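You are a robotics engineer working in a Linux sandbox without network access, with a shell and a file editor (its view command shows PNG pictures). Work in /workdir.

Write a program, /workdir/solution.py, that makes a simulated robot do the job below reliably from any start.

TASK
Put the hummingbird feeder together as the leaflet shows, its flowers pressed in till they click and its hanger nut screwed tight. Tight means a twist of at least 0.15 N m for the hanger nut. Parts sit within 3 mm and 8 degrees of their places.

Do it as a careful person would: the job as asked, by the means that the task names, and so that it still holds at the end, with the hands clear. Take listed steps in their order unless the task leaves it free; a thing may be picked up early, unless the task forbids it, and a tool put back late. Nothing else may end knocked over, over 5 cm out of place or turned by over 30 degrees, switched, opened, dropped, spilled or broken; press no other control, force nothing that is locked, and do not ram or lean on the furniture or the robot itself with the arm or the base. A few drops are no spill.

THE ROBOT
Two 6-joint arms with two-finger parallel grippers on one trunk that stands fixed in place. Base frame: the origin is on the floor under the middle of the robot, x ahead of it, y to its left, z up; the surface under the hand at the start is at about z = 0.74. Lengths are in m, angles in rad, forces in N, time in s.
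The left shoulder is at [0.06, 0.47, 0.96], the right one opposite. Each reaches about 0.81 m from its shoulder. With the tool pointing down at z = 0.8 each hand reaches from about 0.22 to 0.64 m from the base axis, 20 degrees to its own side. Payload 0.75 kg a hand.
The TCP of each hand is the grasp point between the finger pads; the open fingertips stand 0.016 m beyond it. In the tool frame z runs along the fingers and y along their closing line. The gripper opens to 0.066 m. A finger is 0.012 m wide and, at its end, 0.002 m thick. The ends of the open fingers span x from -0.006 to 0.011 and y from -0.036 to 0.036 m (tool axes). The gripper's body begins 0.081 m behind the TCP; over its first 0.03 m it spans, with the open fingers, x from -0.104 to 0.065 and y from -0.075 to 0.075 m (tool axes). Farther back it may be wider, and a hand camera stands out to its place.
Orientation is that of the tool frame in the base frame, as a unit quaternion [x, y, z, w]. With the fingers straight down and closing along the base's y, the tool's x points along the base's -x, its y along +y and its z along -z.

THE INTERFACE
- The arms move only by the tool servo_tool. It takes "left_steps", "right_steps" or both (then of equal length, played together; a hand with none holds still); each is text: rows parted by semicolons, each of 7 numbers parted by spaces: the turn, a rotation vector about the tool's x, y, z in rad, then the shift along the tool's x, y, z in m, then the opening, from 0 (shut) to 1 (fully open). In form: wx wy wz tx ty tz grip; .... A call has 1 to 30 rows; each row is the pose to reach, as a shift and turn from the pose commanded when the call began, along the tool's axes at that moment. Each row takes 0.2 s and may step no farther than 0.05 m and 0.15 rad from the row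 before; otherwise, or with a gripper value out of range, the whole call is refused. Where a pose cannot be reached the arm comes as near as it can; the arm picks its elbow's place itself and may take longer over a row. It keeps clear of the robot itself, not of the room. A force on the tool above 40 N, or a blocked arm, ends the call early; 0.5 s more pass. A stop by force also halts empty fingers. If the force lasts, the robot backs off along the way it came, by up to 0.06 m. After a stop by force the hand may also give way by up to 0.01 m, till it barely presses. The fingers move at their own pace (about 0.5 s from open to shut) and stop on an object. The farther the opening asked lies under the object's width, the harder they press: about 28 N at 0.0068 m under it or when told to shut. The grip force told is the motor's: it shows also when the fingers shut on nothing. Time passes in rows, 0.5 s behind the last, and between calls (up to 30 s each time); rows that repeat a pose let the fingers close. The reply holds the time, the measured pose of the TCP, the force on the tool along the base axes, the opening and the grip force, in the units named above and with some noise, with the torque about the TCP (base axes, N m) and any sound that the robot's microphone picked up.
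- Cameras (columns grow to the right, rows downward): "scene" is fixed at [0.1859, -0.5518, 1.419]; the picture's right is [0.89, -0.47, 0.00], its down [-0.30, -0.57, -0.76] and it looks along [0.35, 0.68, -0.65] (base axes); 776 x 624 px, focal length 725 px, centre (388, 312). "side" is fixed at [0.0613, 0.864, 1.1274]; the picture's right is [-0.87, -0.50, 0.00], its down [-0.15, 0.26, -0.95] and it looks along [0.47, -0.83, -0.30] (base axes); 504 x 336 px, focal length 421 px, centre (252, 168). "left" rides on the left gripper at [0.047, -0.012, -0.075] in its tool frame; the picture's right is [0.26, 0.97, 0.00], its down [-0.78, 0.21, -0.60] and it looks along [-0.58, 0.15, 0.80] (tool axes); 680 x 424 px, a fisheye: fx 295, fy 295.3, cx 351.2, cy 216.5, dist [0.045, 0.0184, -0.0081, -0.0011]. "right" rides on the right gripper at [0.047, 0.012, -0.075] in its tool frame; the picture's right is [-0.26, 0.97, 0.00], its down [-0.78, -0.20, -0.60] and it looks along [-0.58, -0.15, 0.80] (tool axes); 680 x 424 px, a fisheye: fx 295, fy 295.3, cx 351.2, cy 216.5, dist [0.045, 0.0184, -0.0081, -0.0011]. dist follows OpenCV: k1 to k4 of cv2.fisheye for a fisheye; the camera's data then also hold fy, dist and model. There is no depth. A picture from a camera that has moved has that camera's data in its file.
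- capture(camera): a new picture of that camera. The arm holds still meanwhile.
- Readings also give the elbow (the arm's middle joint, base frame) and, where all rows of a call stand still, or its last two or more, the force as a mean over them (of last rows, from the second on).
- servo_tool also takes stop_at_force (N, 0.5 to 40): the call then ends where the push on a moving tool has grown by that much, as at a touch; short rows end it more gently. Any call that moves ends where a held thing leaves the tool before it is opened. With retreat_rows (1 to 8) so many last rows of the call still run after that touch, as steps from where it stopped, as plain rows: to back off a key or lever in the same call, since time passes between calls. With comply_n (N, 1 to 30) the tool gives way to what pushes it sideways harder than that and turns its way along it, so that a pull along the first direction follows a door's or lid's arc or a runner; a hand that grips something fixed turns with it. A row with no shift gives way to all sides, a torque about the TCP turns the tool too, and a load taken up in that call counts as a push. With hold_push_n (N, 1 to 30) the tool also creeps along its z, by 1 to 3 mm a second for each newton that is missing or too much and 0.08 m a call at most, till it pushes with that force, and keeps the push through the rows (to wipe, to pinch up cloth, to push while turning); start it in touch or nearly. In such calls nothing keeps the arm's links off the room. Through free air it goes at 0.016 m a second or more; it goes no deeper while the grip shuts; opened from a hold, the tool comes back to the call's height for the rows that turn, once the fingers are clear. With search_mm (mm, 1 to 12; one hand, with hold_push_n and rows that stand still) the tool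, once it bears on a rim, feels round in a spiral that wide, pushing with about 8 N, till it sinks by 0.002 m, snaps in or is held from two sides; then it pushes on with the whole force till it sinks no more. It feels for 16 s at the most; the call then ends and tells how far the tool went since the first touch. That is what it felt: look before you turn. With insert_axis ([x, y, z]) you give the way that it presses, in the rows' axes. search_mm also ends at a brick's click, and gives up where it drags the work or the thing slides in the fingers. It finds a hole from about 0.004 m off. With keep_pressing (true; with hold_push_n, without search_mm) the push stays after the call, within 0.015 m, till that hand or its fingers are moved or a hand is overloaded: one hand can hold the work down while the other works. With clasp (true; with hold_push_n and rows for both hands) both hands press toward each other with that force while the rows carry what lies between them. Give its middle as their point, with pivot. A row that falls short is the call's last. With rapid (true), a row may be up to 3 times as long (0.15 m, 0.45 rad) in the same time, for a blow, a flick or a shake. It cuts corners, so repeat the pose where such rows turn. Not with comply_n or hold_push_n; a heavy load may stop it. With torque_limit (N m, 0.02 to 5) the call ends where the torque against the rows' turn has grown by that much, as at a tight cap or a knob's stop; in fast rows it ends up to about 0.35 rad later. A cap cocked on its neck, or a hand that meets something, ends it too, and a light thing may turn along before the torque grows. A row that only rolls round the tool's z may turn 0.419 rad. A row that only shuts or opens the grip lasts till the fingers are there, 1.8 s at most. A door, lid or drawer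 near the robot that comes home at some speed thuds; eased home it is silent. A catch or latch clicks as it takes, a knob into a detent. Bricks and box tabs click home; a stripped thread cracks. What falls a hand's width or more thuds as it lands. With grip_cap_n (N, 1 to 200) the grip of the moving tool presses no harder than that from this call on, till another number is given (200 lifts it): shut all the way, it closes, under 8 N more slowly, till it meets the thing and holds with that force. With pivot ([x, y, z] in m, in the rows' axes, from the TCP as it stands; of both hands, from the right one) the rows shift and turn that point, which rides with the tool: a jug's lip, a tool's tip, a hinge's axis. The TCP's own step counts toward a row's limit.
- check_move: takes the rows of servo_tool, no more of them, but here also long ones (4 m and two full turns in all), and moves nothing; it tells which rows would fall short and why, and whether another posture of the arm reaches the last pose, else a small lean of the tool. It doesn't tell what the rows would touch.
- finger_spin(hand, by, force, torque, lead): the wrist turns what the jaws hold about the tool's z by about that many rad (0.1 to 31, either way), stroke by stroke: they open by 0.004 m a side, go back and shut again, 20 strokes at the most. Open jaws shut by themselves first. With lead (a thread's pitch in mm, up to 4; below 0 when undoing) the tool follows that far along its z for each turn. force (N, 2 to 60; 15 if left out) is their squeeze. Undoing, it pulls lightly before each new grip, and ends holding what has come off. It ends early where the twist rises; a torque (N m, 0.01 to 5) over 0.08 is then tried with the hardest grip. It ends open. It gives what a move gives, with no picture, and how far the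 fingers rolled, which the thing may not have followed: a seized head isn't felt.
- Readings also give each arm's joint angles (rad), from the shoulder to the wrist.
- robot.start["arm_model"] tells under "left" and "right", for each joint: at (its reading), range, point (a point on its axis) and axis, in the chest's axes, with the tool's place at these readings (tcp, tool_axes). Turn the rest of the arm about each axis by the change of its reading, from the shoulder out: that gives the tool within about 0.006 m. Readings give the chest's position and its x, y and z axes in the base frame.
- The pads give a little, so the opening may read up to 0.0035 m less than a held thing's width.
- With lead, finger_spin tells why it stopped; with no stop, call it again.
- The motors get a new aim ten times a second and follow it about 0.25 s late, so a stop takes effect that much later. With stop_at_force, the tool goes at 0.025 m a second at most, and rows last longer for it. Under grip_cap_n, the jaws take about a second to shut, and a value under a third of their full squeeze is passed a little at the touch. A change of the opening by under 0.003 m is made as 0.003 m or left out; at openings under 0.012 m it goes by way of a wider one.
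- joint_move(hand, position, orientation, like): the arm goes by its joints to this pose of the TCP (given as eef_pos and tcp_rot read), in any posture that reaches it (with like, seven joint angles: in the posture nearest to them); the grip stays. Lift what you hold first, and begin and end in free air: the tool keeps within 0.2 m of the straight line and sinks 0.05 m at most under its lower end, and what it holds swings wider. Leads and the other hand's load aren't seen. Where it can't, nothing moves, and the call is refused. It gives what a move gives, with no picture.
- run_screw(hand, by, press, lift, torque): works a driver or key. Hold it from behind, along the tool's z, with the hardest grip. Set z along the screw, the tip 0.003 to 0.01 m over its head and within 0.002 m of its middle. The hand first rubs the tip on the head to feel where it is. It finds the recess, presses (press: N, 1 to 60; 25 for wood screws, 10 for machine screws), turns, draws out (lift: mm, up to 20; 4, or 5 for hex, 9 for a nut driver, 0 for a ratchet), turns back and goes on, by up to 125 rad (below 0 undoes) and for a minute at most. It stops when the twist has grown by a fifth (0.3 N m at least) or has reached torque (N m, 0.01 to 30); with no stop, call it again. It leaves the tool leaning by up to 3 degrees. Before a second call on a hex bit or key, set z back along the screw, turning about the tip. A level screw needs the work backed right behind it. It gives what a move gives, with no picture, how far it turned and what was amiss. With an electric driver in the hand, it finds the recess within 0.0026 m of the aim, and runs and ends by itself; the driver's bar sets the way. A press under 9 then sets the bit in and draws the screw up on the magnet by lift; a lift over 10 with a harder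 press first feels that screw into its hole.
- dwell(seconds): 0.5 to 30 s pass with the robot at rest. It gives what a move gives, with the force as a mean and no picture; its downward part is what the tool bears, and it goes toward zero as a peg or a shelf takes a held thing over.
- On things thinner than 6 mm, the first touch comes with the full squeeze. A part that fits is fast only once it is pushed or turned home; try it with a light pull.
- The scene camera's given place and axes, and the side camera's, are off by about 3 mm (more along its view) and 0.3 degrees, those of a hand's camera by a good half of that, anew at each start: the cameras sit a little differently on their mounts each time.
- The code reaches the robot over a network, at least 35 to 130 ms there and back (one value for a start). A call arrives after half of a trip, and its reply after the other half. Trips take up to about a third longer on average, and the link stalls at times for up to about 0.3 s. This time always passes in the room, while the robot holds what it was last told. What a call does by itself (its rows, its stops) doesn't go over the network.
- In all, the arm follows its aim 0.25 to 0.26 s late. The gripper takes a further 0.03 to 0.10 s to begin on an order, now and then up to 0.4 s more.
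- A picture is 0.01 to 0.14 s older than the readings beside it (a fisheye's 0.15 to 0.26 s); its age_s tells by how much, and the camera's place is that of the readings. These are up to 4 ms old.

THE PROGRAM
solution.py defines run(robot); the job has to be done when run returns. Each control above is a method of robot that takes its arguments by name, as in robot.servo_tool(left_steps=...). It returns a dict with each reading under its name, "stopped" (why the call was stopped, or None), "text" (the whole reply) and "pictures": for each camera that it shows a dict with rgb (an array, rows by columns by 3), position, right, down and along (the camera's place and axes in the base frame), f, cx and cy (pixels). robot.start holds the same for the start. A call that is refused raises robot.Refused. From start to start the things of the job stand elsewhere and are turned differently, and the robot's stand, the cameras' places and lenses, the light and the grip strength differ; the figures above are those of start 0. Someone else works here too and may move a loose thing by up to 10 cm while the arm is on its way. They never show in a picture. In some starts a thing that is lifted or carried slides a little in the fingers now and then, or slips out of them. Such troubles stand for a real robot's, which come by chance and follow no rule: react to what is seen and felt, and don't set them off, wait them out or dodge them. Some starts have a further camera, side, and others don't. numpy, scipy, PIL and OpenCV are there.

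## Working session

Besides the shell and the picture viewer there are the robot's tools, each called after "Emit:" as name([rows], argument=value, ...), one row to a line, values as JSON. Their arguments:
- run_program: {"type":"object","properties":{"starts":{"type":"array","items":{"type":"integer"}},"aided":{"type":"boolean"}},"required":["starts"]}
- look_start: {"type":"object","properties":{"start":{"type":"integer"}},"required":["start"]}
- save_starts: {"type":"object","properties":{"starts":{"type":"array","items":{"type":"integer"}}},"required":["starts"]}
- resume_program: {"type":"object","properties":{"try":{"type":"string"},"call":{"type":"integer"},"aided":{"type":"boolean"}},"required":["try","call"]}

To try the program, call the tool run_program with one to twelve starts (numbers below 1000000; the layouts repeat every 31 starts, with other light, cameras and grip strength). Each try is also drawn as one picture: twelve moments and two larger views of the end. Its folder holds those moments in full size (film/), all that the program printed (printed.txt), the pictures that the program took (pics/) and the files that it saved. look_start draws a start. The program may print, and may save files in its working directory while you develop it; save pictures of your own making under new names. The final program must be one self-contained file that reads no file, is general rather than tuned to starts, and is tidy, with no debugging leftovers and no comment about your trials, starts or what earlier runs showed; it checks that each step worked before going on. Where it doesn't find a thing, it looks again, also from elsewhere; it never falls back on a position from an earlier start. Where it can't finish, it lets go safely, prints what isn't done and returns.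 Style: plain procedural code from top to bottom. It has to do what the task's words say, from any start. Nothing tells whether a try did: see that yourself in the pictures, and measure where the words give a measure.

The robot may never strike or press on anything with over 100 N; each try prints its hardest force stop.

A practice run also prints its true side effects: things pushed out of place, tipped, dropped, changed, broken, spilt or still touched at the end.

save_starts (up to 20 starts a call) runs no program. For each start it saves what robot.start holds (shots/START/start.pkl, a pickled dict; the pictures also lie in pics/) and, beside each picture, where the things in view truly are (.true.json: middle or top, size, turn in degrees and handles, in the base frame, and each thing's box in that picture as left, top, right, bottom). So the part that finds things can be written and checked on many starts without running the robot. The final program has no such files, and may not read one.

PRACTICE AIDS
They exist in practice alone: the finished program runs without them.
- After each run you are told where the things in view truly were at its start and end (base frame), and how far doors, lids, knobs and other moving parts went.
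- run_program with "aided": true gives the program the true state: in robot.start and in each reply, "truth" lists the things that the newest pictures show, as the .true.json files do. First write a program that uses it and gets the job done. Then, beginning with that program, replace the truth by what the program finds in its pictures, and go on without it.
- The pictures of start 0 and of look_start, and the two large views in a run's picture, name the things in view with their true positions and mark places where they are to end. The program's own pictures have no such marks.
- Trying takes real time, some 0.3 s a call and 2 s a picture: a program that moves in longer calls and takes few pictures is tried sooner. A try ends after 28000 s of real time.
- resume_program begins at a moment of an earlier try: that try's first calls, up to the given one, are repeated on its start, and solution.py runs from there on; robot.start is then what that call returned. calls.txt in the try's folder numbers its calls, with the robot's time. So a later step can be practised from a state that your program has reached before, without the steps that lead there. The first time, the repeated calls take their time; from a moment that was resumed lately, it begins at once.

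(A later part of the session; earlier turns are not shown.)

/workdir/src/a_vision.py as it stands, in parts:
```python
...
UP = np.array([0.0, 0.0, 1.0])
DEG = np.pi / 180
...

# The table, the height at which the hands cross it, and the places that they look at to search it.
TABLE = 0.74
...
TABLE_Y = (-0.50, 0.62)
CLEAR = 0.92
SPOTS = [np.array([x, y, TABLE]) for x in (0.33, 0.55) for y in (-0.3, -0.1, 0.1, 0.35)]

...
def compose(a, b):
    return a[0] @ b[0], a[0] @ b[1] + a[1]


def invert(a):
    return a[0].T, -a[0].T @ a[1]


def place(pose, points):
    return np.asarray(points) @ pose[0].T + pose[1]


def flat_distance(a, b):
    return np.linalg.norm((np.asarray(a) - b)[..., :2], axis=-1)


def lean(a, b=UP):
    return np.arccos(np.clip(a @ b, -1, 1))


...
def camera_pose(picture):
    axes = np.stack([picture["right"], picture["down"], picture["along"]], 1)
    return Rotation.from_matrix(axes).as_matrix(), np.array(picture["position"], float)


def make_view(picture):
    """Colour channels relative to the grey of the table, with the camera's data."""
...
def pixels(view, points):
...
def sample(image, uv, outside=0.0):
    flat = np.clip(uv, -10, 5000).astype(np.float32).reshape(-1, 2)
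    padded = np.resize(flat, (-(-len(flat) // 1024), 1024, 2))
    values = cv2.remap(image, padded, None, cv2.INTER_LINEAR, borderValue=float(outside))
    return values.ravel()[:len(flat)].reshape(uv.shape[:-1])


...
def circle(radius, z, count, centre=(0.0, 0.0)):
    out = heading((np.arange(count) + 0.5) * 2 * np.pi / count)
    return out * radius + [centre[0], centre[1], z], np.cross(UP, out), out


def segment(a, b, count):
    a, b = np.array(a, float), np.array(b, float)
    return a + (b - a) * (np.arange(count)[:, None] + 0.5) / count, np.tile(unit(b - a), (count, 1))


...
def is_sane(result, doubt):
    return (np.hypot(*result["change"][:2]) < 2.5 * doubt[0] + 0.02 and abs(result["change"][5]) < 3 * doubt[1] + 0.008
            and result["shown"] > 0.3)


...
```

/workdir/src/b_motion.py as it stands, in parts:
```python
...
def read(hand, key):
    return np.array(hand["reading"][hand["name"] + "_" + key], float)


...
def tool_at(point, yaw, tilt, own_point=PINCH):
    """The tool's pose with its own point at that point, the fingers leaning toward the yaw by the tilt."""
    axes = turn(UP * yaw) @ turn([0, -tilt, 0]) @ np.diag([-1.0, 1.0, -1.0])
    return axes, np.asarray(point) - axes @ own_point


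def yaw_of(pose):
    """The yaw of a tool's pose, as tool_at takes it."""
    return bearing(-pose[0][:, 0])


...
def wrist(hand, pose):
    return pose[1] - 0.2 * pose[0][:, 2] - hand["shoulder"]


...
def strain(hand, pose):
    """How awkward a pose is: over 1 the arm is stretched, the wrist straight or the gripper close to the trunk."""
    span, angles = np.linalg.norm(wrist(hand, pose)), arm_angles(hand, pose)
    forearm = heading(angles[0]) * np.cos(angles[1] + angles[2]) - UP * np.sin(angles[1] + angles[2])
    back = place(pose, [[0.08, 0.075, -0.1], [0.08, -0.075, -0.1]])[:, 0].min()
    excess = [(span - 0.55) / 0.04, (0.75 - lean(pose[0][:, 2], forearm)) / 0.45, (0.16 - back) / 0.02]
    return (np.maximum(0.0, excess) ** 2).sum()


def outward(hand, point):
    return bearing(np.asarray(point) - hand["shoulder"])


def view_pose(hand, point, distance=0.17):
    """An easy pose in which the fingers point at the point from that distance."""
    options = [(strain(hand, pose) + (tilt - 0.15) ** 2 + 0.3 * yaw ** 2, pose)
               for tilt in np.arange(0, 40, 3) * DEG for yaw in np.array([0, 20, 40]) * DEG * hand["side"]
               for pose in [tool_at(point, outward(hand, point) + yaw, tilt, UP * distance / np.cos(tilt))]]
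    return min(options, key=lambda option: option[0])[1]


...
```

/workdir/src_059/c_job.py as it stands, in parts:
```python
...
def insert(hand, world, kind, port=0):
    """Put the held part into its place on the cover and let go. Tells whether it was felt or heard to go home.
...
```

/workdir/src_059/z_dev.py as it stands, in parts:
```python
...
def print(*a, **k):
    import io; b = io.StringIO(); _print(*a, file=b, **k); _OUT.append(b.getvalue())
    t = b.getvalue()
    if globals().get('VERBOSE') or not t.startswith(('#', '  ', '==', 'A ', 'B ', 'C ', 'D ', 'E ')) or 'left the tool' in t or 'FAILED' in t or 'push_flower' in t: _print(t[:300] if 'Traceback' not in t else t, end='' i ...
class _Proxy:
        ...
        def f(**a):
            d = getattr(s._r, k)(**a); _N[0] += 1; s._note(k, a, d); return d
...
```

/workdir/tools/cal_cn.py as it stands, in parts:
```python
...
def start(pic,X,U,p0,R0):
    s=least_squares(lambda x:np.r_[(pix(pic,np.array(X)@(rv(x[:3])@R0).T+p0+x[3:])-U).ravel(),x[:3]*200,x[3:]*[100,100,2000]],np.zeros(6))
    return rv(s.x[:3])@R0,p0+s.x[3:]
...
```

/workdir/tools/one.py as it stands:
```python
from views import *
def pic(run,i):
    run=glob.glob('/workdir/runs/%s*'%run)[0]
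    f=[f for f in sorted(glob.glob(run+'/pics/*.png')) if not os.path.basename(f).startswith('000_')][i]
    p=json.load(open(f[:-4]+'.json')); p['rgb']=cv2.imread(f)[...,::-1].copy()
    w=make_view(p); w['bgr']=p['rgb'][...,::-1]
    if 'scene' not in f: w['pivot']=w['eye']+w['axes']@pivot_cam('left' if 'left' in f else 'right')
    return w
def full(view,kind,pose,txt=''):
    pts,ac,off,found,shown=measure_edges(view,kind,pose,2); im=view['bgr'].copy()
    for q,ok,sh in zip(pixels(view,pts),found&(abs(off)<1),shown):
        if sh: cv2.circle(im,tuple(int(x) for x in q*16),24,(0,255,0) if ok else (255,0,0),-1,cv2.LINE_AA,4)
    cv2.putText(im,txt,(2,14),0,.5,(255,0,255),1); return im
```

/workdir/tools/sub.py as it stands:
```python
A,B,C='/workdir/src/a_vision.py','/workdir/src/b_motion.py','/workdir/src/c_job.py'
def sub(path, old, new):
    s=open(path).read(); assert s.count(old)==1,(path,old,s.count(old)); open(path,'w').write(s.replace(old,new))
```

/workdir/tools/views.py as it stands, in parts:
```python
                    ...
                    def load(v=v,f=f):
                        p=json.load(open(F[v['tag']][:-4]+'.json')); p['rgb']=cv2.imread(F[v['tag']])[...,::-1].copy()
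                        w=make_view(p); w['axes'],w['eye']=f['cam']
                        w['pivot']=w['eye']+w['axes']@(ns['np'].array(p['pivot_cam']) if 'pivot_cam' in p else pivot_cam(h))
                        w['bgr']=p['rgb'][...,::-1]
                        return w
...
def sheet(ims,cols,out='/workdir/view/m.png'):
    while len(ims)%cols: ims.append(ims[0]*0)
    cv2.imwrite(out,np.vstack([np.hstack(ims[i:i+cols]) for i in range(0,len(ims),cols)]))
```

```bash
cd /workdir; timeout 60 python3 - </dev/null <<'E'
E
timeout 60 python3 -c "
import pickle
s=pickle.load(open('shots/0/start.pkl','rb'))
for j in s['arm_model']['right']['joints'] if 'joints' in s['arm_model']['right'] else s['arm_model']['right']: print(j)
print(s['arm_model']['right'].keys() if hasattr(s['arm_model']['right'],'keys') else '')
" </dev/null; cat runs/060_start163/printed.txt | tail -5; cat runs/060_start164/printed.txt | tail -5; wc -l runs/060_start16[34]/calls.txt; ls runs/060_start164/pics | tail -40 | tr '\n' ' '
```

```text
at
range
point
axis
slides
tcp
tool_axes
dict_keys(['at', 'range', 'point', 'axis', 'slides', 'tcp', 'tool_axes'])
Stopped: the nut is not tight. Not done: tightening it.
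Stopped: the flower was not found standing on the table. Not done: pressing the flowers in, fitting the moat cup, setting the nut on the rod, tightening it.
  804 runs/060_start163/calls.txt
  359 runs/060_start164/calls.txt
 1163 total
351_left.json 351_left.png 353_left.json 353_left.png 355_left.json 355_left.png 357_left.json 357_left.png 361_right.json 361_right.png 364_left.json 364_left.png 366_left.json 366_left.png 369_right.json 369_right.png 371_right.json 371_right.png 375_right.json 375_right.png 378_right.json 378_right.png 380_right.json 380_right.png 384_left.json 384_left.png 388_right.json 388_right.png 392_right.json 392_right.png 395_left.json 395_left.png 398_right.json 398_right.png 402_left.json 402_left.png 405_right.json 405_right.png 408_left.json 408_left.png 
```

```bash
cd /workdir; cat > /tmp/span.py <<'E'
import pickle,glob,re,sys,numpy as np
sys.path.insert(0,'/workdir/tools')
exec(open('/workdir/src/a_vision.py').read()); exec(open('/workdir/src/b_motion.py').read())
s=pickle.load(open('/workdir/shots/0/start.pkl','rb'))
print(np.round(s['arm_model']['right']['range'],2).tolist())
out={}
for run in sorted(glob.glob('/workdir/runs/05[068]_start*')+glob.glob('/workdir/runs/048_start*')):
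    try: log=pickle.load(open(run+'/log.pkl','rb'))
    except Exception: continue
    for l in open(run+'/dev.txt'):
        m=re.match(r'#(\d+)  lowered (\w+) (\w+) end \[(.*)\]',l)
        if not m: continue
        e=log[int(m[1])][2]
        best=None
        for n,sd in (('left',1),('right',-1)):
            if n+'_steps' in log[int(m[1])][1]:
                pose=Rotation.from_quat(e[n+'_tcp_rot']).as_matrix(),np.array(e[n+'_eef_pos'])
                h={'shoulder':np.array([0.06,0.47*sd,0.96]),'side':sd}
                out.setdefault(m[2],[]).append((np.linalg.norm(wrist(h,pose)),strain(h,pose),m[3]=='True',np.hypot(*[float(x) for x in m[4].split()][:2])))
for k,v in out.items():
    v=np.array(v); print(k,len(v),'span',np.percentile(v[:,0],[0,50,90,100]).round(3),'strain',np.percentile(v[:,1],[50,90,100]).round(2),'side err when in',np.percentile(v[v[:,2]>0,3],[50,90,100]).round(1))
E
timeout 200 python3 /tmp/span.py </dev/null
```

```text
[[-3.05, 3.05], [-1.82, 1.22], [0.0, 0.0], [0.03, 3.11], [-3.05, 3.05], [-1.83, 2.2], [-3.05, 3.05]]
cover 27 span [0.418 0.509 0.544 0.553] strain [0. 0. 0.] side err when in [3.4 4.1 4.7]
flower 180 span [0.297 0.535 0.562 0.595] strain [0.   0.22 1.28] side err when in [1.7 2.8 4. ]
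cup 24 span [0.459 0.499 0.557 0.562] strain [0.   0.08 0.18] side err when in [0.9 1.6 2.2]
nut 24 span [0.445 0.535 0.56  0.561] strain [0.01 0.11 0.14] side err when in [1.3 2.2 2.5]
```

```bash
cd /workdir; cat tools/views.py | head -60; cat tools/mont2.py; ls runs/060_start163/pics/*.png | awk '{print NR-1, $0}' | sed 's/runs.060_start163.pics.//' | tail -90 | tr '\n' ' '
```

```text
# offline access to the views of dev runs
import sys,glob,pickle,json,os,cv2,numpy as np
sys.path.insert(0,'/workdir')
ns={}
exec(''.join(open('/workdir/src/%s.py'%n).read() for n in ('a_vision','b_motion','c_job')),ns)
globals().update({k:v for k,v in ns.items() if not k.startswith('__')})
np.set_printoptions(precision=1,suppress=True,linewidth=200)
def views(pat,kinds):
    for run in sorted(glob.glob('/workdir/runs/%s*'%pat)):
        try: V=pickle.load(open(run+'/fits.pkl','rb')); L=pickle.load(open(run+'/log.pkl','rb'))
        except Exception: continue
        tags=[p['tag'] for k,a,e in L if k!='start' for p in e['pics'].values()]
        files=[f for f in sorted(glob.glob(run+'/pics/*.png')) if not os.path.basename(f).startswith('000_')][-len(tags):]
        F=dict(zip(tags,files))
        for v in V:
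            for f in v['fits'].values():
                if f['kind'] in kinds and v['tag'] in F and 'scene' not in v['tag']:
                    n=int(v['tag'][:3]); h=v['tag'][4:]
                    def load(v=v,f=f):
                        p=json.load(open(F[v['tag']][:-4]+'.json')); p['rgb']=cv2.imread(F[v['tag']])[...,::-1].copy()
                        w=make_view(p); w['axes'],w['eye']=f['cam']
                        w['pivot']=w['eye']+w['axes']@(ns['np'].array(p['pivot_cam']) if 'pivot_cam' in p else pivot_cam(h))
                        w['bgr']=p['rgb'][...,::-1]
                        return w
                    yield run[14:],n,h,f,load,L
def pivot_cam(h):
    s=1 if h=='left' else -1
    A=np.array([[0.26*s,0.97,0],[-0.78,0.21*s,-0.60],[-0.58,0.15*s,0.80]])
    return A@-np.array([0.047,-0.012*s,-0.075])
def overlay(view,kind,pose,txt='',half=60,S=3):
    pts,ac,off,found,shown=measure_edges(view,kind,pose,2); u=np.clip(pixels(view,pts).mean(0).astype(int),0,[679,423])
    im=cv2.copyMakeBorder(view['bgr'].copy(),half,half,half,half,0); im=cv2.resize(im[u[1]:u[1]+2*half,u[0]:u[0]+2*half],None,fx=S,fy=S,interpolation=cv2.INTER_CUBIC)
    for q,ok,sh in zip(pixels(view,pts),found&(abs(off)<1),shown):
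        if sh: cv2.circle(im,tuple(int(x) for x in ((q-u+half+.5)*S-.5)*16),20,(0,160,0) if ok else (255,0,0),-1,cv2.LINE_AA,4)
    cv2.putText(im,txt,(2,12),0,.4,(255,0,255),1); return im
def sheet(ims,cols,out='/workdir/view/m.png'):
    while len(ims)%cols: ims.append(ims[0]*0)
    cv2.imwrite(out,np.vstack([np.hstack(ims[i:i+cols]) for i in range(0,len(ims),cols)]))
# mont2.py out cols scale run:from:to ... : pictures by their index in the run
import sys,glob,os,cv2,numpy as np
out,cols,sc=sys.argv[1],int(sys.argv[2]),float(sys.argv[3]); ims=[]
for spec in sys.argv[4:]:
    r,a,b=spec.split(':'); run=glob.glob('/workdir/runs/%s*'%r)[0]
    fs=[f for f in sorted(glob.glob(run+'/pics/*.png')) if not os.path.basename(f).startswith('000_')]
    for i,f in list(enumerate(fs))[int(a):int(b)]:
        if 'scene' in f: continue
        im=cv2.resize(cv2.imread(f),None,fx=sc,fy=sc,interpolation=cv2.INTER_AREA); cv2.putText(im,'%s #%d %s'%(run[-3:],i,os.path.basename(f)[:-4]),(3,12),0,0.4,(255,0,255),1); ims.append(im)
while len(ims)%cols: ims.append(np.zeros_like(ims[0]))
cv2.imwrite(out,np.vstack([np.hstack(ims[i:i+cols]) for i in range(0,len(ims),cols)]))
73 468_right.png 74 471_right.png 75 474_right.png 76 490_left.png 77 494_left.png 78 496_left.png 79 498_left.png 80 501_right.png 81 503_right.png 82 505_right.png 83 510_right.png 84 519_right.png 85 522_right.png 86 524_right.png 87 542_right.png 88 544_right.png 89 546_right.png 90 550_right.png 91 554_right.png 92 559_left.png 93 562_right.png 94 564_right.png 95 569_right.png 96 571_right.png 97 573_right.png 98 578_right.png 99 585_right.png 100 588_right.png 101 590_right.png 102 616_right.png 103 636_left.png 104 640_left.png 105 643_left.png 106 647_left.png 107 650_left.png 108 654_left.png 109 656_left.png 110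 675_left.png 111 678_left.png 112 682_left.png 113 685_left.png 114 689_left.png 115 692_left.png 116 696_left.png 117 699_left.png 118 704_left.png 119 707_left.png 120 711_left.png 121 714_left.png 122 718_left.png 123 721_left.png 124 725_left.png 125 728_left.png 126 732_left.png 127 735_left.png 128 740_left.png 129 743_left.png 130 747_left.png 131 750_left.png 132 754_left.png 133 757_left.png 134 761_left.png 135 764_left.png 136 768_left.png 137 771_left.png 138 775_left.png 139 779_left.png 140 783_left.png 141 786_left.png 142 790_left.png 143 793_left.png 144 797_left.png 145 800_left.png 146 804_left.png 147 807_left.png 148 811_left.png 149 814_left.png 150 818_left.png 151 822_left.png 152 826_left.png 153 829_left.png 154 833_left.png 155 836_left.png 156 840_left.png 157 843_left.png 158 847_left.png 159 850_left.png 160 854_left.png 161 857_left.png 162 861_left.png 
```

```bash
cd /workdir/tools; cat > /tmp/s163.py <<'E'
import sys; sys.path.insert(0,'/workdir/tools')
from one import *
s=pickle.load(open('/workdir/shots/0/start.pkl','rb'))
mount=compose(invert((Rotation.from_quat(s['right_tcp_rot']).as_matrix(),np.array(s['right_eef_pos']))),camera_pose(s['pictures']['right']))
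h={'shoulder':np.array([0.06,-0.47,0.96]),'side':-1}
for i in range(92,103):
    v=pic('060_start163',i-4 if 0 else i)
    p=compose((v['axes'],v['eye']),invert(mount))
    print(i,p[1]*1e3,'tilt %.0f yaw %.0f span %.3f strain %.2f'%(lean(-p[0][:,2])/DEG,yaw_of(p)/DEG,np.linalg.norm(wrist(h,p)),strain(h,p)))
E
timeout 200 python3 /tmp/s163.py </dev/null; sed -n '520,575p' /workdir/runs/060_start163/calls.txt | tr '\n' ';' | cut -c1-2500
```

```text
92 [ 584.6 -200.5  825.9] tilt 17 yaw 38 span 0.535 strain 0.00
93 [ 594.6 -192.6  780.6] tilt 17 yaw 39 span 0.546 strain 0.00
94 [ 605.2 -179.7  754.3] tilt 16 yaw 39 span 0.564 strain 0.13
95 [ 606.4 -182.5  788. ] tilt 16 yaw 39 span 0.563 strain 0.11
96 [313.8  68.1 935.6] tilt 16 yaw 51 span 0.573 strain 0.32
97 [328.2  77.5 885.6] tilt 9 yaw 50 span 0.605 strain 1.92
98 [326.9  76.2 875.2] tilt 8 yaw 52 span 0.605 strain 1.91
99 [329.7  87.  925.9] tilt 1 yaw -25 span 0.641 strain 5.16
100 [328.4  76.2 903. ] tilt 1 yaw -114 span 0.621 strain 3.17
101 [325.9  77.  931.5] tilt 1 yaw -26 span 0.630 strain 4.04
102 [327.1  78.7 903.7] tilt 2 yaw -114 span 0.623 strain 3.34
520 758.6 s servo_tool;521 759.1 s capture;522 760.7 s servo_tool;523 761.7 s servo_tool;524 762.6 s servo_tool;525 763.6 s servo_tool;526 765.7 s capture;527 767.0 s servo_tool;528 767.9 s servo_tool;529 768.9 s servo_tool;530 769.9 s servo_tool;531 771.2 s servo_tool;532 772.4 s servo_tool;533 774.5 s capture;534 776.1 s servo_tool;535 779.9 s servo_tool;536 781.9 s capture;537 783.1 s servo_tool;538 785.3 s capture;539 786.5 s servo_tool;540 787.4 s servo_tool;541 788.1 s servo_tool;542 788.9 s servo_tool;543 789.7 s servo_tool;544 790.5 s servo_tool;545 791.2 s servo_tool;546 792.1 s servo_tool;547 792.9 s servo_tool;548 793.7 s servo_tool;549 794.4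 s servo_tool;550 795.2 s servo_tool;551 796.0 s servo_tool;552 796.8 s servo_tool;553 797.5 s servo_tool;554 798.3 s servo_tool;555 799.1 s servo_tool;556 799.8 s servo_tool;557 802.4 s servo_tool;558 805.0 s servo_tool;559 806.8 s servo_tool;560 807.5 s servo_tool;561 808.5 s servo_tool;562 809.3 s servo_tool;563 811.4 s capture;564 813.1 s servo_tool;565 813.9 s servo_tool;566 814.7 s servo_tool;567 815.5 s servo_tool;568 816.2 s servo_tool;569 817.0 s servo_tool;570 817.8 s servo_tool;571 818.6 s servo_tool;572 819.3 s servo_tool;573 821.9 s servo_tool;574 824.5 s servo_tool;575 826.2 s servo_tool;
```

```bash
cd /workdir/tools; cat > /tmp/cov.py <<'E'
import sys; sys.path.insert(0,'/workdir/tools')
from one import *
s=pickle.load(open('/workdir/shots/0/start.pkl','rb'))
H=[]
for n,sd in (('left',1),('right',-1)):
    mount=compose(invert((Rotation.from_quat(s[n+'_tcp_rot']).as_matrix(),np.array(s[n+'_eef_pos']))),camera_pose(s['pictures'][n]))
    H.append({'shoulder':np.array([0.06,0.47*sd,0.96]),'side':sd,'mount':mount,'view':make_view(s['pictures'][n])})
def cover(spots,within=0.22):
    xs,ys=np.arange(0.1,0.85,0.005),np.arange(-0.65,0.7,0.005)
    G=np.stack(np.meshgrid(xs,ys,[TABLE+.012],indexing='ij'),-1).reshape(len(xs),len(ys),3)
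    n=np.zeros(G.shape[:2])
    for sp in spots:
        h=min(H,key=lambda h:flat_distance(sp,h['shoulder']))
        pose=view_pose(h,sp+UP*.015,0.17); v=dict(h['view']); v['axes'],v['eye']=compose(pose,h['mount'])
        hid=cv2.dilate(v['hidden'],np.ones((25,25))); hid[:14]=hid[-14:]=1; hid[:,:14]=hid[:,-14:]=1
        ok=(sample(hid,pixels(v,G),1.0)<.5)&(flat_distance(G,sp)<within)
        n+=ok
        print(sp[:2]*1e3,h['side'],'tcp',pose[1]*1e3,'tilt %.0f yaw %.0f strain %.2f'%(lean(-pose[0][:,2])/DEG,yaw_of(pose)/DEG,strain(h,pose)))
    im=np.uint8(np.clip(n,0,3)*80)[::-1,::-1]; im=cv2.cvtColor(cv2.resize(im,None,fx=2,fy=2,interpolation=0),8)
    P=lambda x,y:(int((0.7-y)/.005*2),int((0.85-x)/.005*2))
    cv2.rectangle(im,P(.17,-.5),P(.8,.62),(0,0,255),1)
    for sp in spots: cv2.circle(im,P(*sp[:2]),3,(0,255,0),-1)
    cv2.circle(im,P(.185,-.32),3,(255,0,255),-1)
    return im
S=lambda l:[np.array([x,y,TABLE]) for x,y in l]
a=cover(SPOTS)
b=cover(SPOTS+S([(0.23,y) for y in (-0.28,-0.1,0.1,0.28)]))
cv2.imwrite('/workdir/view/m.png',np.vstack([a,b]))
E
timeout 200 python3 /tmp/cov.py </dev/null
```

```text
[ 330. -300.] -1 tcp [ 307.2 -314.3  925. ] tilt 9 yaw 32 strain 0.00
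[ 330. -100.] -1 tcp [ 314.1 -121.8  925. ] tilt 9 yaw 54 strain 0.00
[330. 100.] 1 tcp [314.1 121.8 925. ] tilt 9 yaw -54 strain 0.00
[330. 350.] 1 tcp [305.4 360.9 925. ] tilt 9 yaw -24 strain 0.00
[ 550. -300.] -1 tcp [ 524.6 -308.8  925. ] tilt 9 yaw 19 strain 0.00
[ 550. -100.] -1 tcp [ 513.6 -127.4  925. ] tilt 15 yaw 37 strain 0.00
[550. 100.] 1 tcp [513.6 127.4 925. ] tilt 15 yaw -37 strain 0.00
[550. 350.] 1 tcp [523.8 356.4 925. ] tilt 9 yaw -14 strain 0.00
[ 330. -300.] -1 tcp [ 307.2 -314.3  925. ] tilt 9 yaw 32 strain 0.00
[ 330. -100.] -1 tcp [ 314.1 -121.8  925. ] tilt 9 yaw 54 strain 0.00
[330. 100.] 1 tcp [314.1 121.8 925. ] tilt 9 yaw -54 strain 0.00
[330. 350.] 1 tcp [305.4 360.9 925. ] tilt 9 yaw -24 strain 0.00
[ 550. -300.] -1 tcp [ 524.6 -308.8  925. ] tilt 9 yaw 19 strain 0.00
[ 550. -100.] -1 tcp [ 513.6 -127.4  925. ] tilt 15 yaw 37 strain 0.00
[550. 100.] 1 tcp [513.6 127.4 925. ] tilt 15 yaw -37 strain 0.00
[550. 350.] 1 tcp [523.8 356.4 925. ] tilt 9 yaw -14 strain 0.00
[ 230. -280.] -1 tcp [ 230. -280.  925.] tilt 0 yaw 8 strain 0.99
[ 230. -100.] -1 tcp [ 230. -100.  925.] tilt 0 yaw 65 strain 2.49
[230. 100.] 1 tcp [230. 100. 925.] tilt 0 yaw -65 strain 2.49
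[230. 280.] 1 tcp [230. 280. 925.] tilt 0 yaw -8 strain 0.99
```

View /workdir/view/m.png

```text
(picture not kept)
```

```bash
cd /workdir; ls runs/060_start164 runs/060_start164/film; ls runs/060_start164/pics/*.png | grep -v /000_ | awk '{print NR-1, $0}' | sed 's/runs.060_start164.pics.//' | tail -45 | tr '\n' ' '
```

```text
runs/060_start164:
calls.txt
film
film.png
pics
printed.txt
solution.py

runs/060_start164/film:
00_0s.png
01_33s.png
02_56s.png
03_98s.png
04_125s.png
05_176s.png
06_220s.png
07_305s.png
08_379s.png
09_556s.png
10_668s.png
11_764s.png
53 271_right.png 54 273_right.png 55 278_right.png 56 282_right.png 57 287_right.png 58 290_left.png 59 294_right.png 60 297_right.png 61 300_right.png 62 303_right.png 63 307_left.png 64 311_right.png 65 314_left.png 66 318_right.png 67 321_left.png 68 324_right.png 69 327_left.png 70 331_right.png 71 333_right.png 72 336_left.png 73 339_right.png 74 341_right.png 75 344_right.png 76 346_right.png 77 348_right.png 78 351_left.png 79 353_left.png 80 355_left.png 81 357_left.png 82 361_right.png 83 364_left.png 84 366_left.png 85 369_right.png 86 371_right.png 87 375_right.png 88 378_right.png 89 380_right.png 90 384_left.png 91 388_right.png 92 392_right.png 93 395_left.png 94 398_right.png 95 402_left.png 96 405_right.png 97 408_left.png 
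```

View /workdir/runs/060_start164/film/11_764s.png

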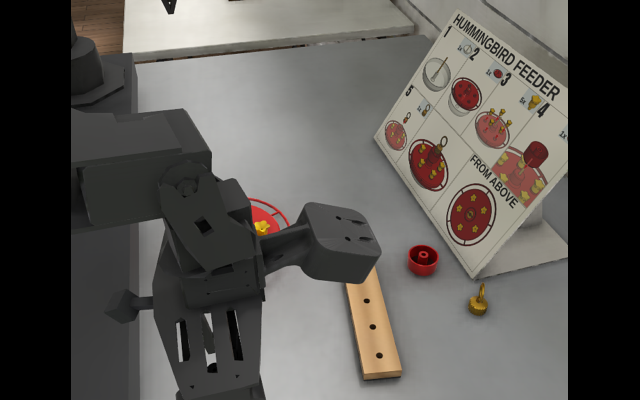

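View /workdir/runs/060_start164/film.png

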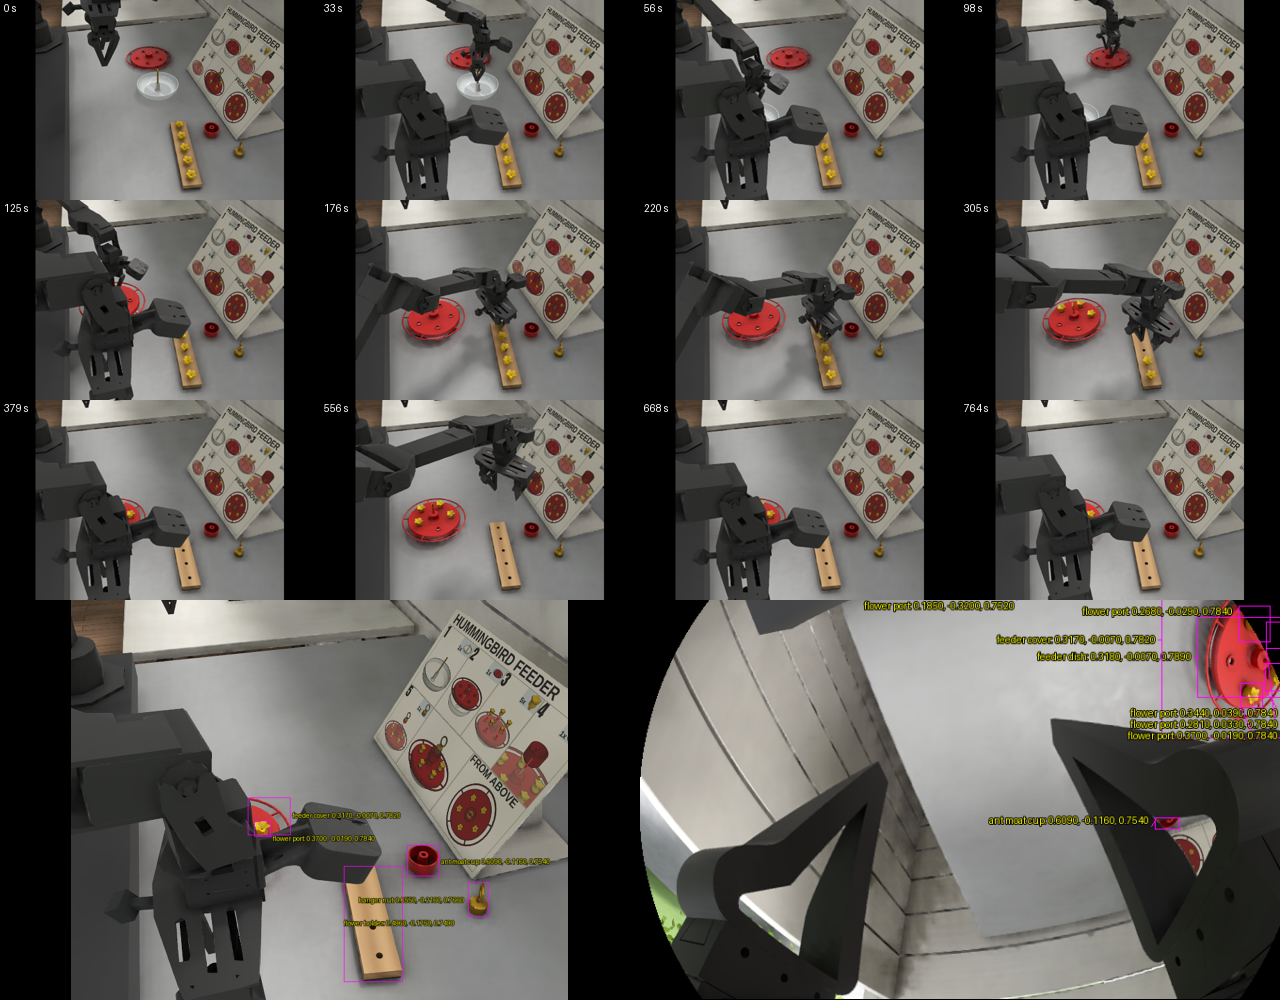

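```bash
cd /workdir; timeout 60 python3 -c "
import cv2,glob,numpy as np
a=cv2.imread('start0/pics/000_side.png'); print(a.shape)
a=cv2.resize(a,None,fx=1.5,fy=1.5)
fs=sorted(glob.glob('runs/060_start164/pics/*.png')); fs=[f for f in fs if '/000_' not in f]
b=[cv2.resize(cv2.imread(fs[i]),(378,236)) for i in (59,60,61,62)]
cv2.imwrite('view/m.png',np.vstack([a,np.hstack(b[:2]),np.hstack(b[2:])]))
" </dev/null; grep -n "meets\|robot body\|itself" -r runs/0[2345]*/dev.txt | cut -c1-330 | head -8
```

```text
(336, 504, 3)
```

View /workdir/view/m.png

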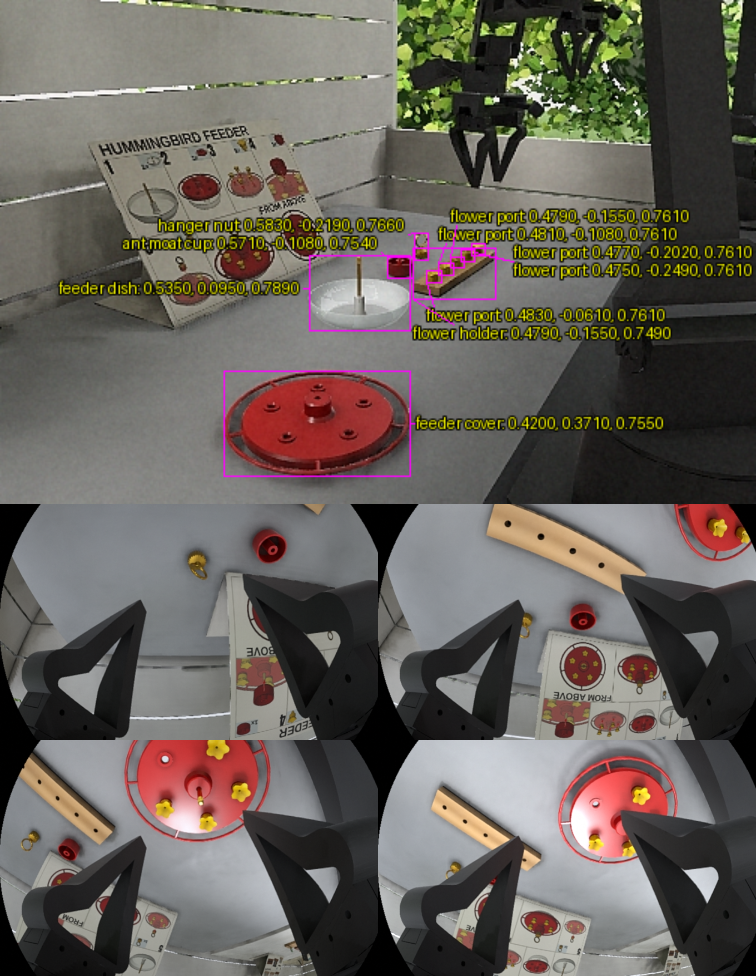

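```bash
cd /workdir/tools; cat > /tmp/slab.py <<'E'
import sys; sys.path.insert(0,'/workdir/tools')
from one import *
s=pickle.load(open('/workdir/shots/0/start.pkl','rb'))
ims=[]
for cam in ('scene','side'):
    v=make_view(s['pictures'][cam]); im=np.clip(s['pictures'][cam]['rgb'][...,::-1].astype(float)**.7*255**.3*1.3,0,255).astype(np.uint8).copy()
    for (x,z),c in (((.172,.74),(0,0,255)),((.172,.76),(0,255,0))):
        for q in pixels(v,segment([x,-.6,z],[x,.6,z],40)[0]): cv2.circle(im,tuple(int(t) for t in q),1,c,-1)
    ims.append(im)
a=ims[0][:,:300]; b=cv2.resize(ims[1][:,250:],None,fx=624/336,fy=624/336)
cv2.imwrite('/workdir/view/m.png',np.hstack([a,b]))
E
timeout 200 python3 /tmp/slab.py </dev/null
```

```text
(no output)
```

View /workdir/view/m.png

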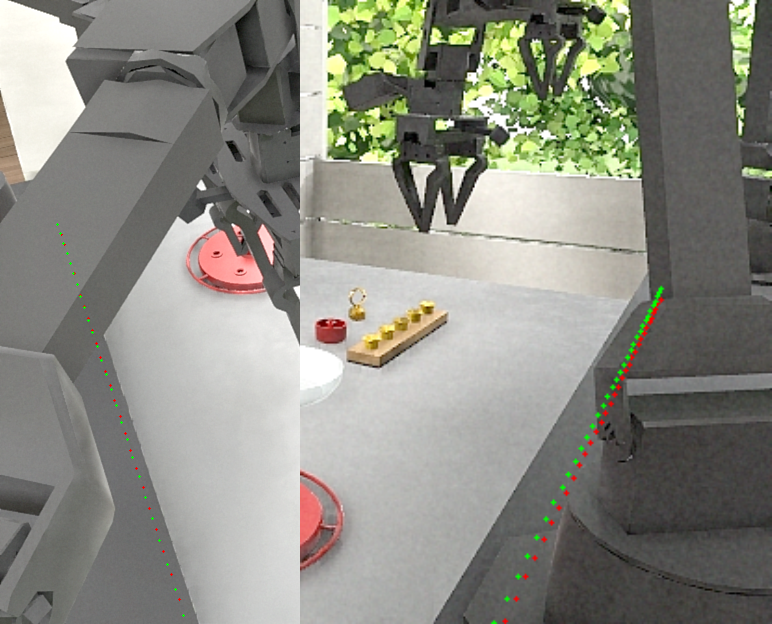

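```bash
cd /workdir/tools; cat > /tmp/slab.py <<'E'
import sys; sys.path.insert(0,'/workdir/tools')
from one import *
ims=[]
for i in (61,62,58,63):
    v=pic('060_start164',i); im=np.clip(v['bgr'].astype(float)**.6*255**.4*1.1,0,255).astype(np.uint8).copy()
    for (x,z),c in (((.19,.74),(0,0,255)),((.19,.78),(0,255,0)),((.17,.74),(255,0,0))):
        for q in pixels(v,segment([x,-.6,z],[x,.6,z],80)[0]): cv2.circle(im,tuple(int(t) for t in q),1,c,-1)
    ims.append(im)
sheet(ims,2)
E
timeout 200 python3 /tmp/slab.py </dev/null
```

```text
(no output)
```

View /workdir/view/m.png

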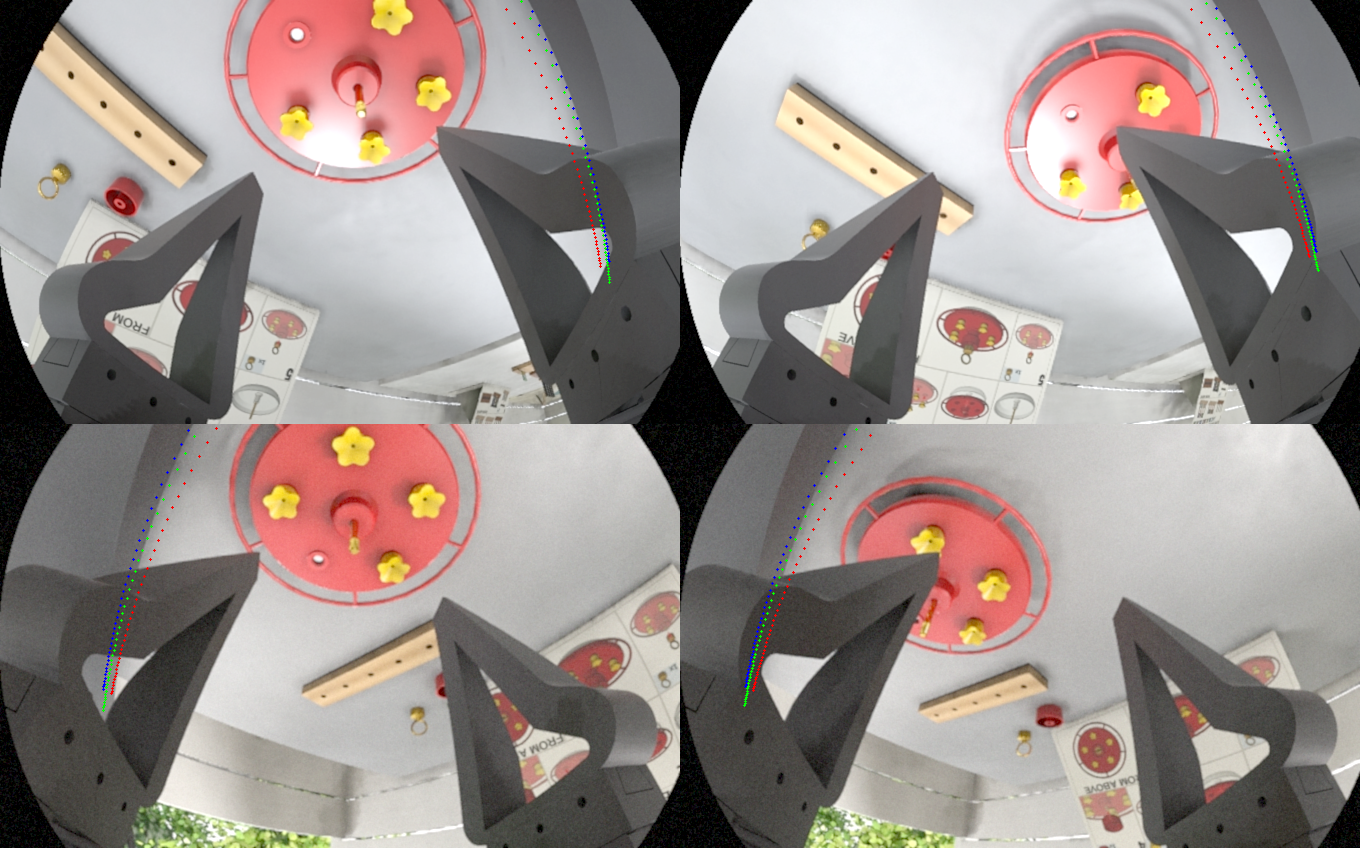

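```bash
cd /workdir; cat > /tmp/edit.py <<'E'
import sys; sys.path.insert(0,'/workdir/tools')
from sub import *
# A
sub(A,'and result["shown"] > 0.3)','and result["shown"] > 0.2)')
# C
sub(A,'''# The table, the height at which the hands cross it, and the places that they look at to search it.''',
'''# The table, the robot's plinth along its near edge, the height at which the hands cross it, and where they search it.''')
sub(A,'''CLEAR = 0.92
SPOTS = [np.array([x, y, TABLE]) for x in (0.33, 0.55) for y in (-0.3, -0.1, 0.1, 0.35)]''',
'''PLINTH = np.array([0.17, 0.0, 0.80])
CLEAR = 0.92
SPOTS = [np.array([x, y, TABLE]) for x in (0.2, 0.33, 0.44, 0.55) for y in (-0.33, -0.12, 0.12, 0.35)]''')
sub(B,'''    back = place(pose, [[0.08, 0.075, -0.1], [0.08, -0.075, -0.1]])[:, 0].min()''',
'''    back = place(pose, [[x, y, -0.1] for x in (0.08, -0.104) for y in (0.075, -0.075)])[:, 0].min()''')
sub(B,'''for tilt in np.arange(0, 40, 3) * DEG for yaw in np.array([0, 20, 40])''','''for tilt in np.arange(-24, 40, 3) * DEG for yaw in np.array([0, 20, 40])''')
E
timeout 60 python3 /tmp/edit.py </dev/null
cat >> /tmp/cov.py <<'E'
old=lambda hand,point,distance=0.17: min([(strain(hand, pose) + (tilt - 0.15) ** 2 + 0.3 * yaw ** 2, pose) for tilt in np.arange(0, 40, 3) * DEG for yaw in np.array([0, 20, 40]) * DEG * hand["side"] for pose in [tool_at(point, outward(hand, point) + yaw, tilt, UP * distance / np.cos(tilt))]],key=lambda o:o[0])[1]
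h=H[1]
for d in (0.17,0.016):
  print('tilt new/old, right hand, distance',d)
  for x in (0.2,0.25,0.28,0.3,0.33,0.36,0.4,0.46):
    print(x,' '.join('%4.0f/%-3.0f'%tuple(-np.arcsin(f(h,np.array([x,y,TABLE+.03*(d<.1)]),d)[0][2,0])/DEG for f in (view_pose,old)) for y in (-0.44,-0.35,-0.3,-0.2,-0.1,0,0.1)))
E
sed -i 's/^b=cover.*/b=a[:1]/' /tmp/cov.py; cd tools; timeout 300 python3 /tmp/cov.py </dev/null
```

```text
[ 200. -330.] -1 tcp [ 241.3 -310.7  925. ] tilt 15 yaw 25 strain 0.00
[ 200. -120.] -1 tcp [243.5 -71.4 925. ] tilt 21 yaw 48 strain 0.00
[200. 120.] 1 tcp [243.5  71.4 925. ] tilt 21 yaw -48 strain 0.00
[200. 350.] 1 tcp [242.6 334.  925. ] tilt 15 yaw -21 strain 0.00
[ 330. -330.] -1 tcp [ 306.1 -342.4  925. ] tilt 9 yaw 27 strain 0.00
[ 330. -120.] -1 tcp [ 313.6 -141.3  925. ] tilt 9 yaw 52 strain 0.00
[330. 120.] 1 tcp [313.6 141.3 925. ] tilt 9 yaw -52 strain 0.00
[330. 350.] 1 tcp [305.4 360.9 925. ] tilt 9 yaw -24 strain 0.00
[ 440. -330.] -1 tcp [ 414.7 -339.3  925. ] tilt 9 yaw 20 strain 0.00
[ 440. -120.] -1 tcp [ 420.2 -138.2  925. ] tilt 9 yaw 43 strain 0.00
[440. 120.] 1 tcp [420.2 138.2 925. ] tilt 9 yaw -43 strain 0.00
[440. 350.] 1 tcp [414.3 358.1 925. ] tilt 9 yaw -18 strain 0.00
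[ 550. -330.] -1 tcp [ 524.1 -337.4  925. ] tilt 9 yaw 16 strain 0.00
[ 550. -120.] -1 tcp [ 520.6 -141.   925. ] tilt 12 yaw 36 strain 0.00
[550. 120.] 1 tcp [520.6 141.  925. ] tilt 12 yaw -36 strain 0.00
[550. 350.] 1 tcp [523.8 356.4 925. ] tilt 9 yaw -14 strain 0.00
tilt new/old, right hand, distance 0.17
0.2  -12/-0   -15/-0   -15/-0   -18/-0   -21/-0   -15/-0     3/3  
0.25   -0/-0    -6/-0    -6/-0    -6/-0    -6/-0    -3/-0     9/9  
0.28    6/6      3/3      3/3      3/3      6/6      9/9     12/12 
0.3    9/9      6/6      6/6      9/9      9/9      9/9     15/15 
0.33    9/9      9/9      9/9      9/9      9/9      9/9     15/15 
0.36    9/9      9/9      9/9      9/9      9/9      9/9     18/18 
0.4    9/9      9/9      9/9      9/9      9/9      9/9     21/21 
0.46    9/9      9/9      9/9      9/9      9/9     15/15    24/24 
tilt new/old, right hand, distance 0.016
0.2  -21/-0   -18/-0   -24/-0   -24/-0   -24/-0   -24/-0     3/3  
0.25  -12/-0    -9/-0   -12/-0   -12/-0   -12/-0    -9/-0    12/12 
0.28   -9/-0    -9/-0    -6/-0    -3/-0     3/3      9/9     18/18 
0.3   -9/-0    -6/-0    -6/-0    -0/-0     6/6      9/9     18/18 
0.33   -6/-0    -6/-0    -3/-0    -0/-0     6/6      9/9     21/21 
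0.36   -6/-0    -3/-0    -3/-0     3/3      6/6      9/9     24/24 
0.4   -3/-0    -0/-0    -0/-0     3/3      9/9      9/9     30/30 
0.46    3/3      3/3      3/3      9/9      9/9     18/18    36/36 
```

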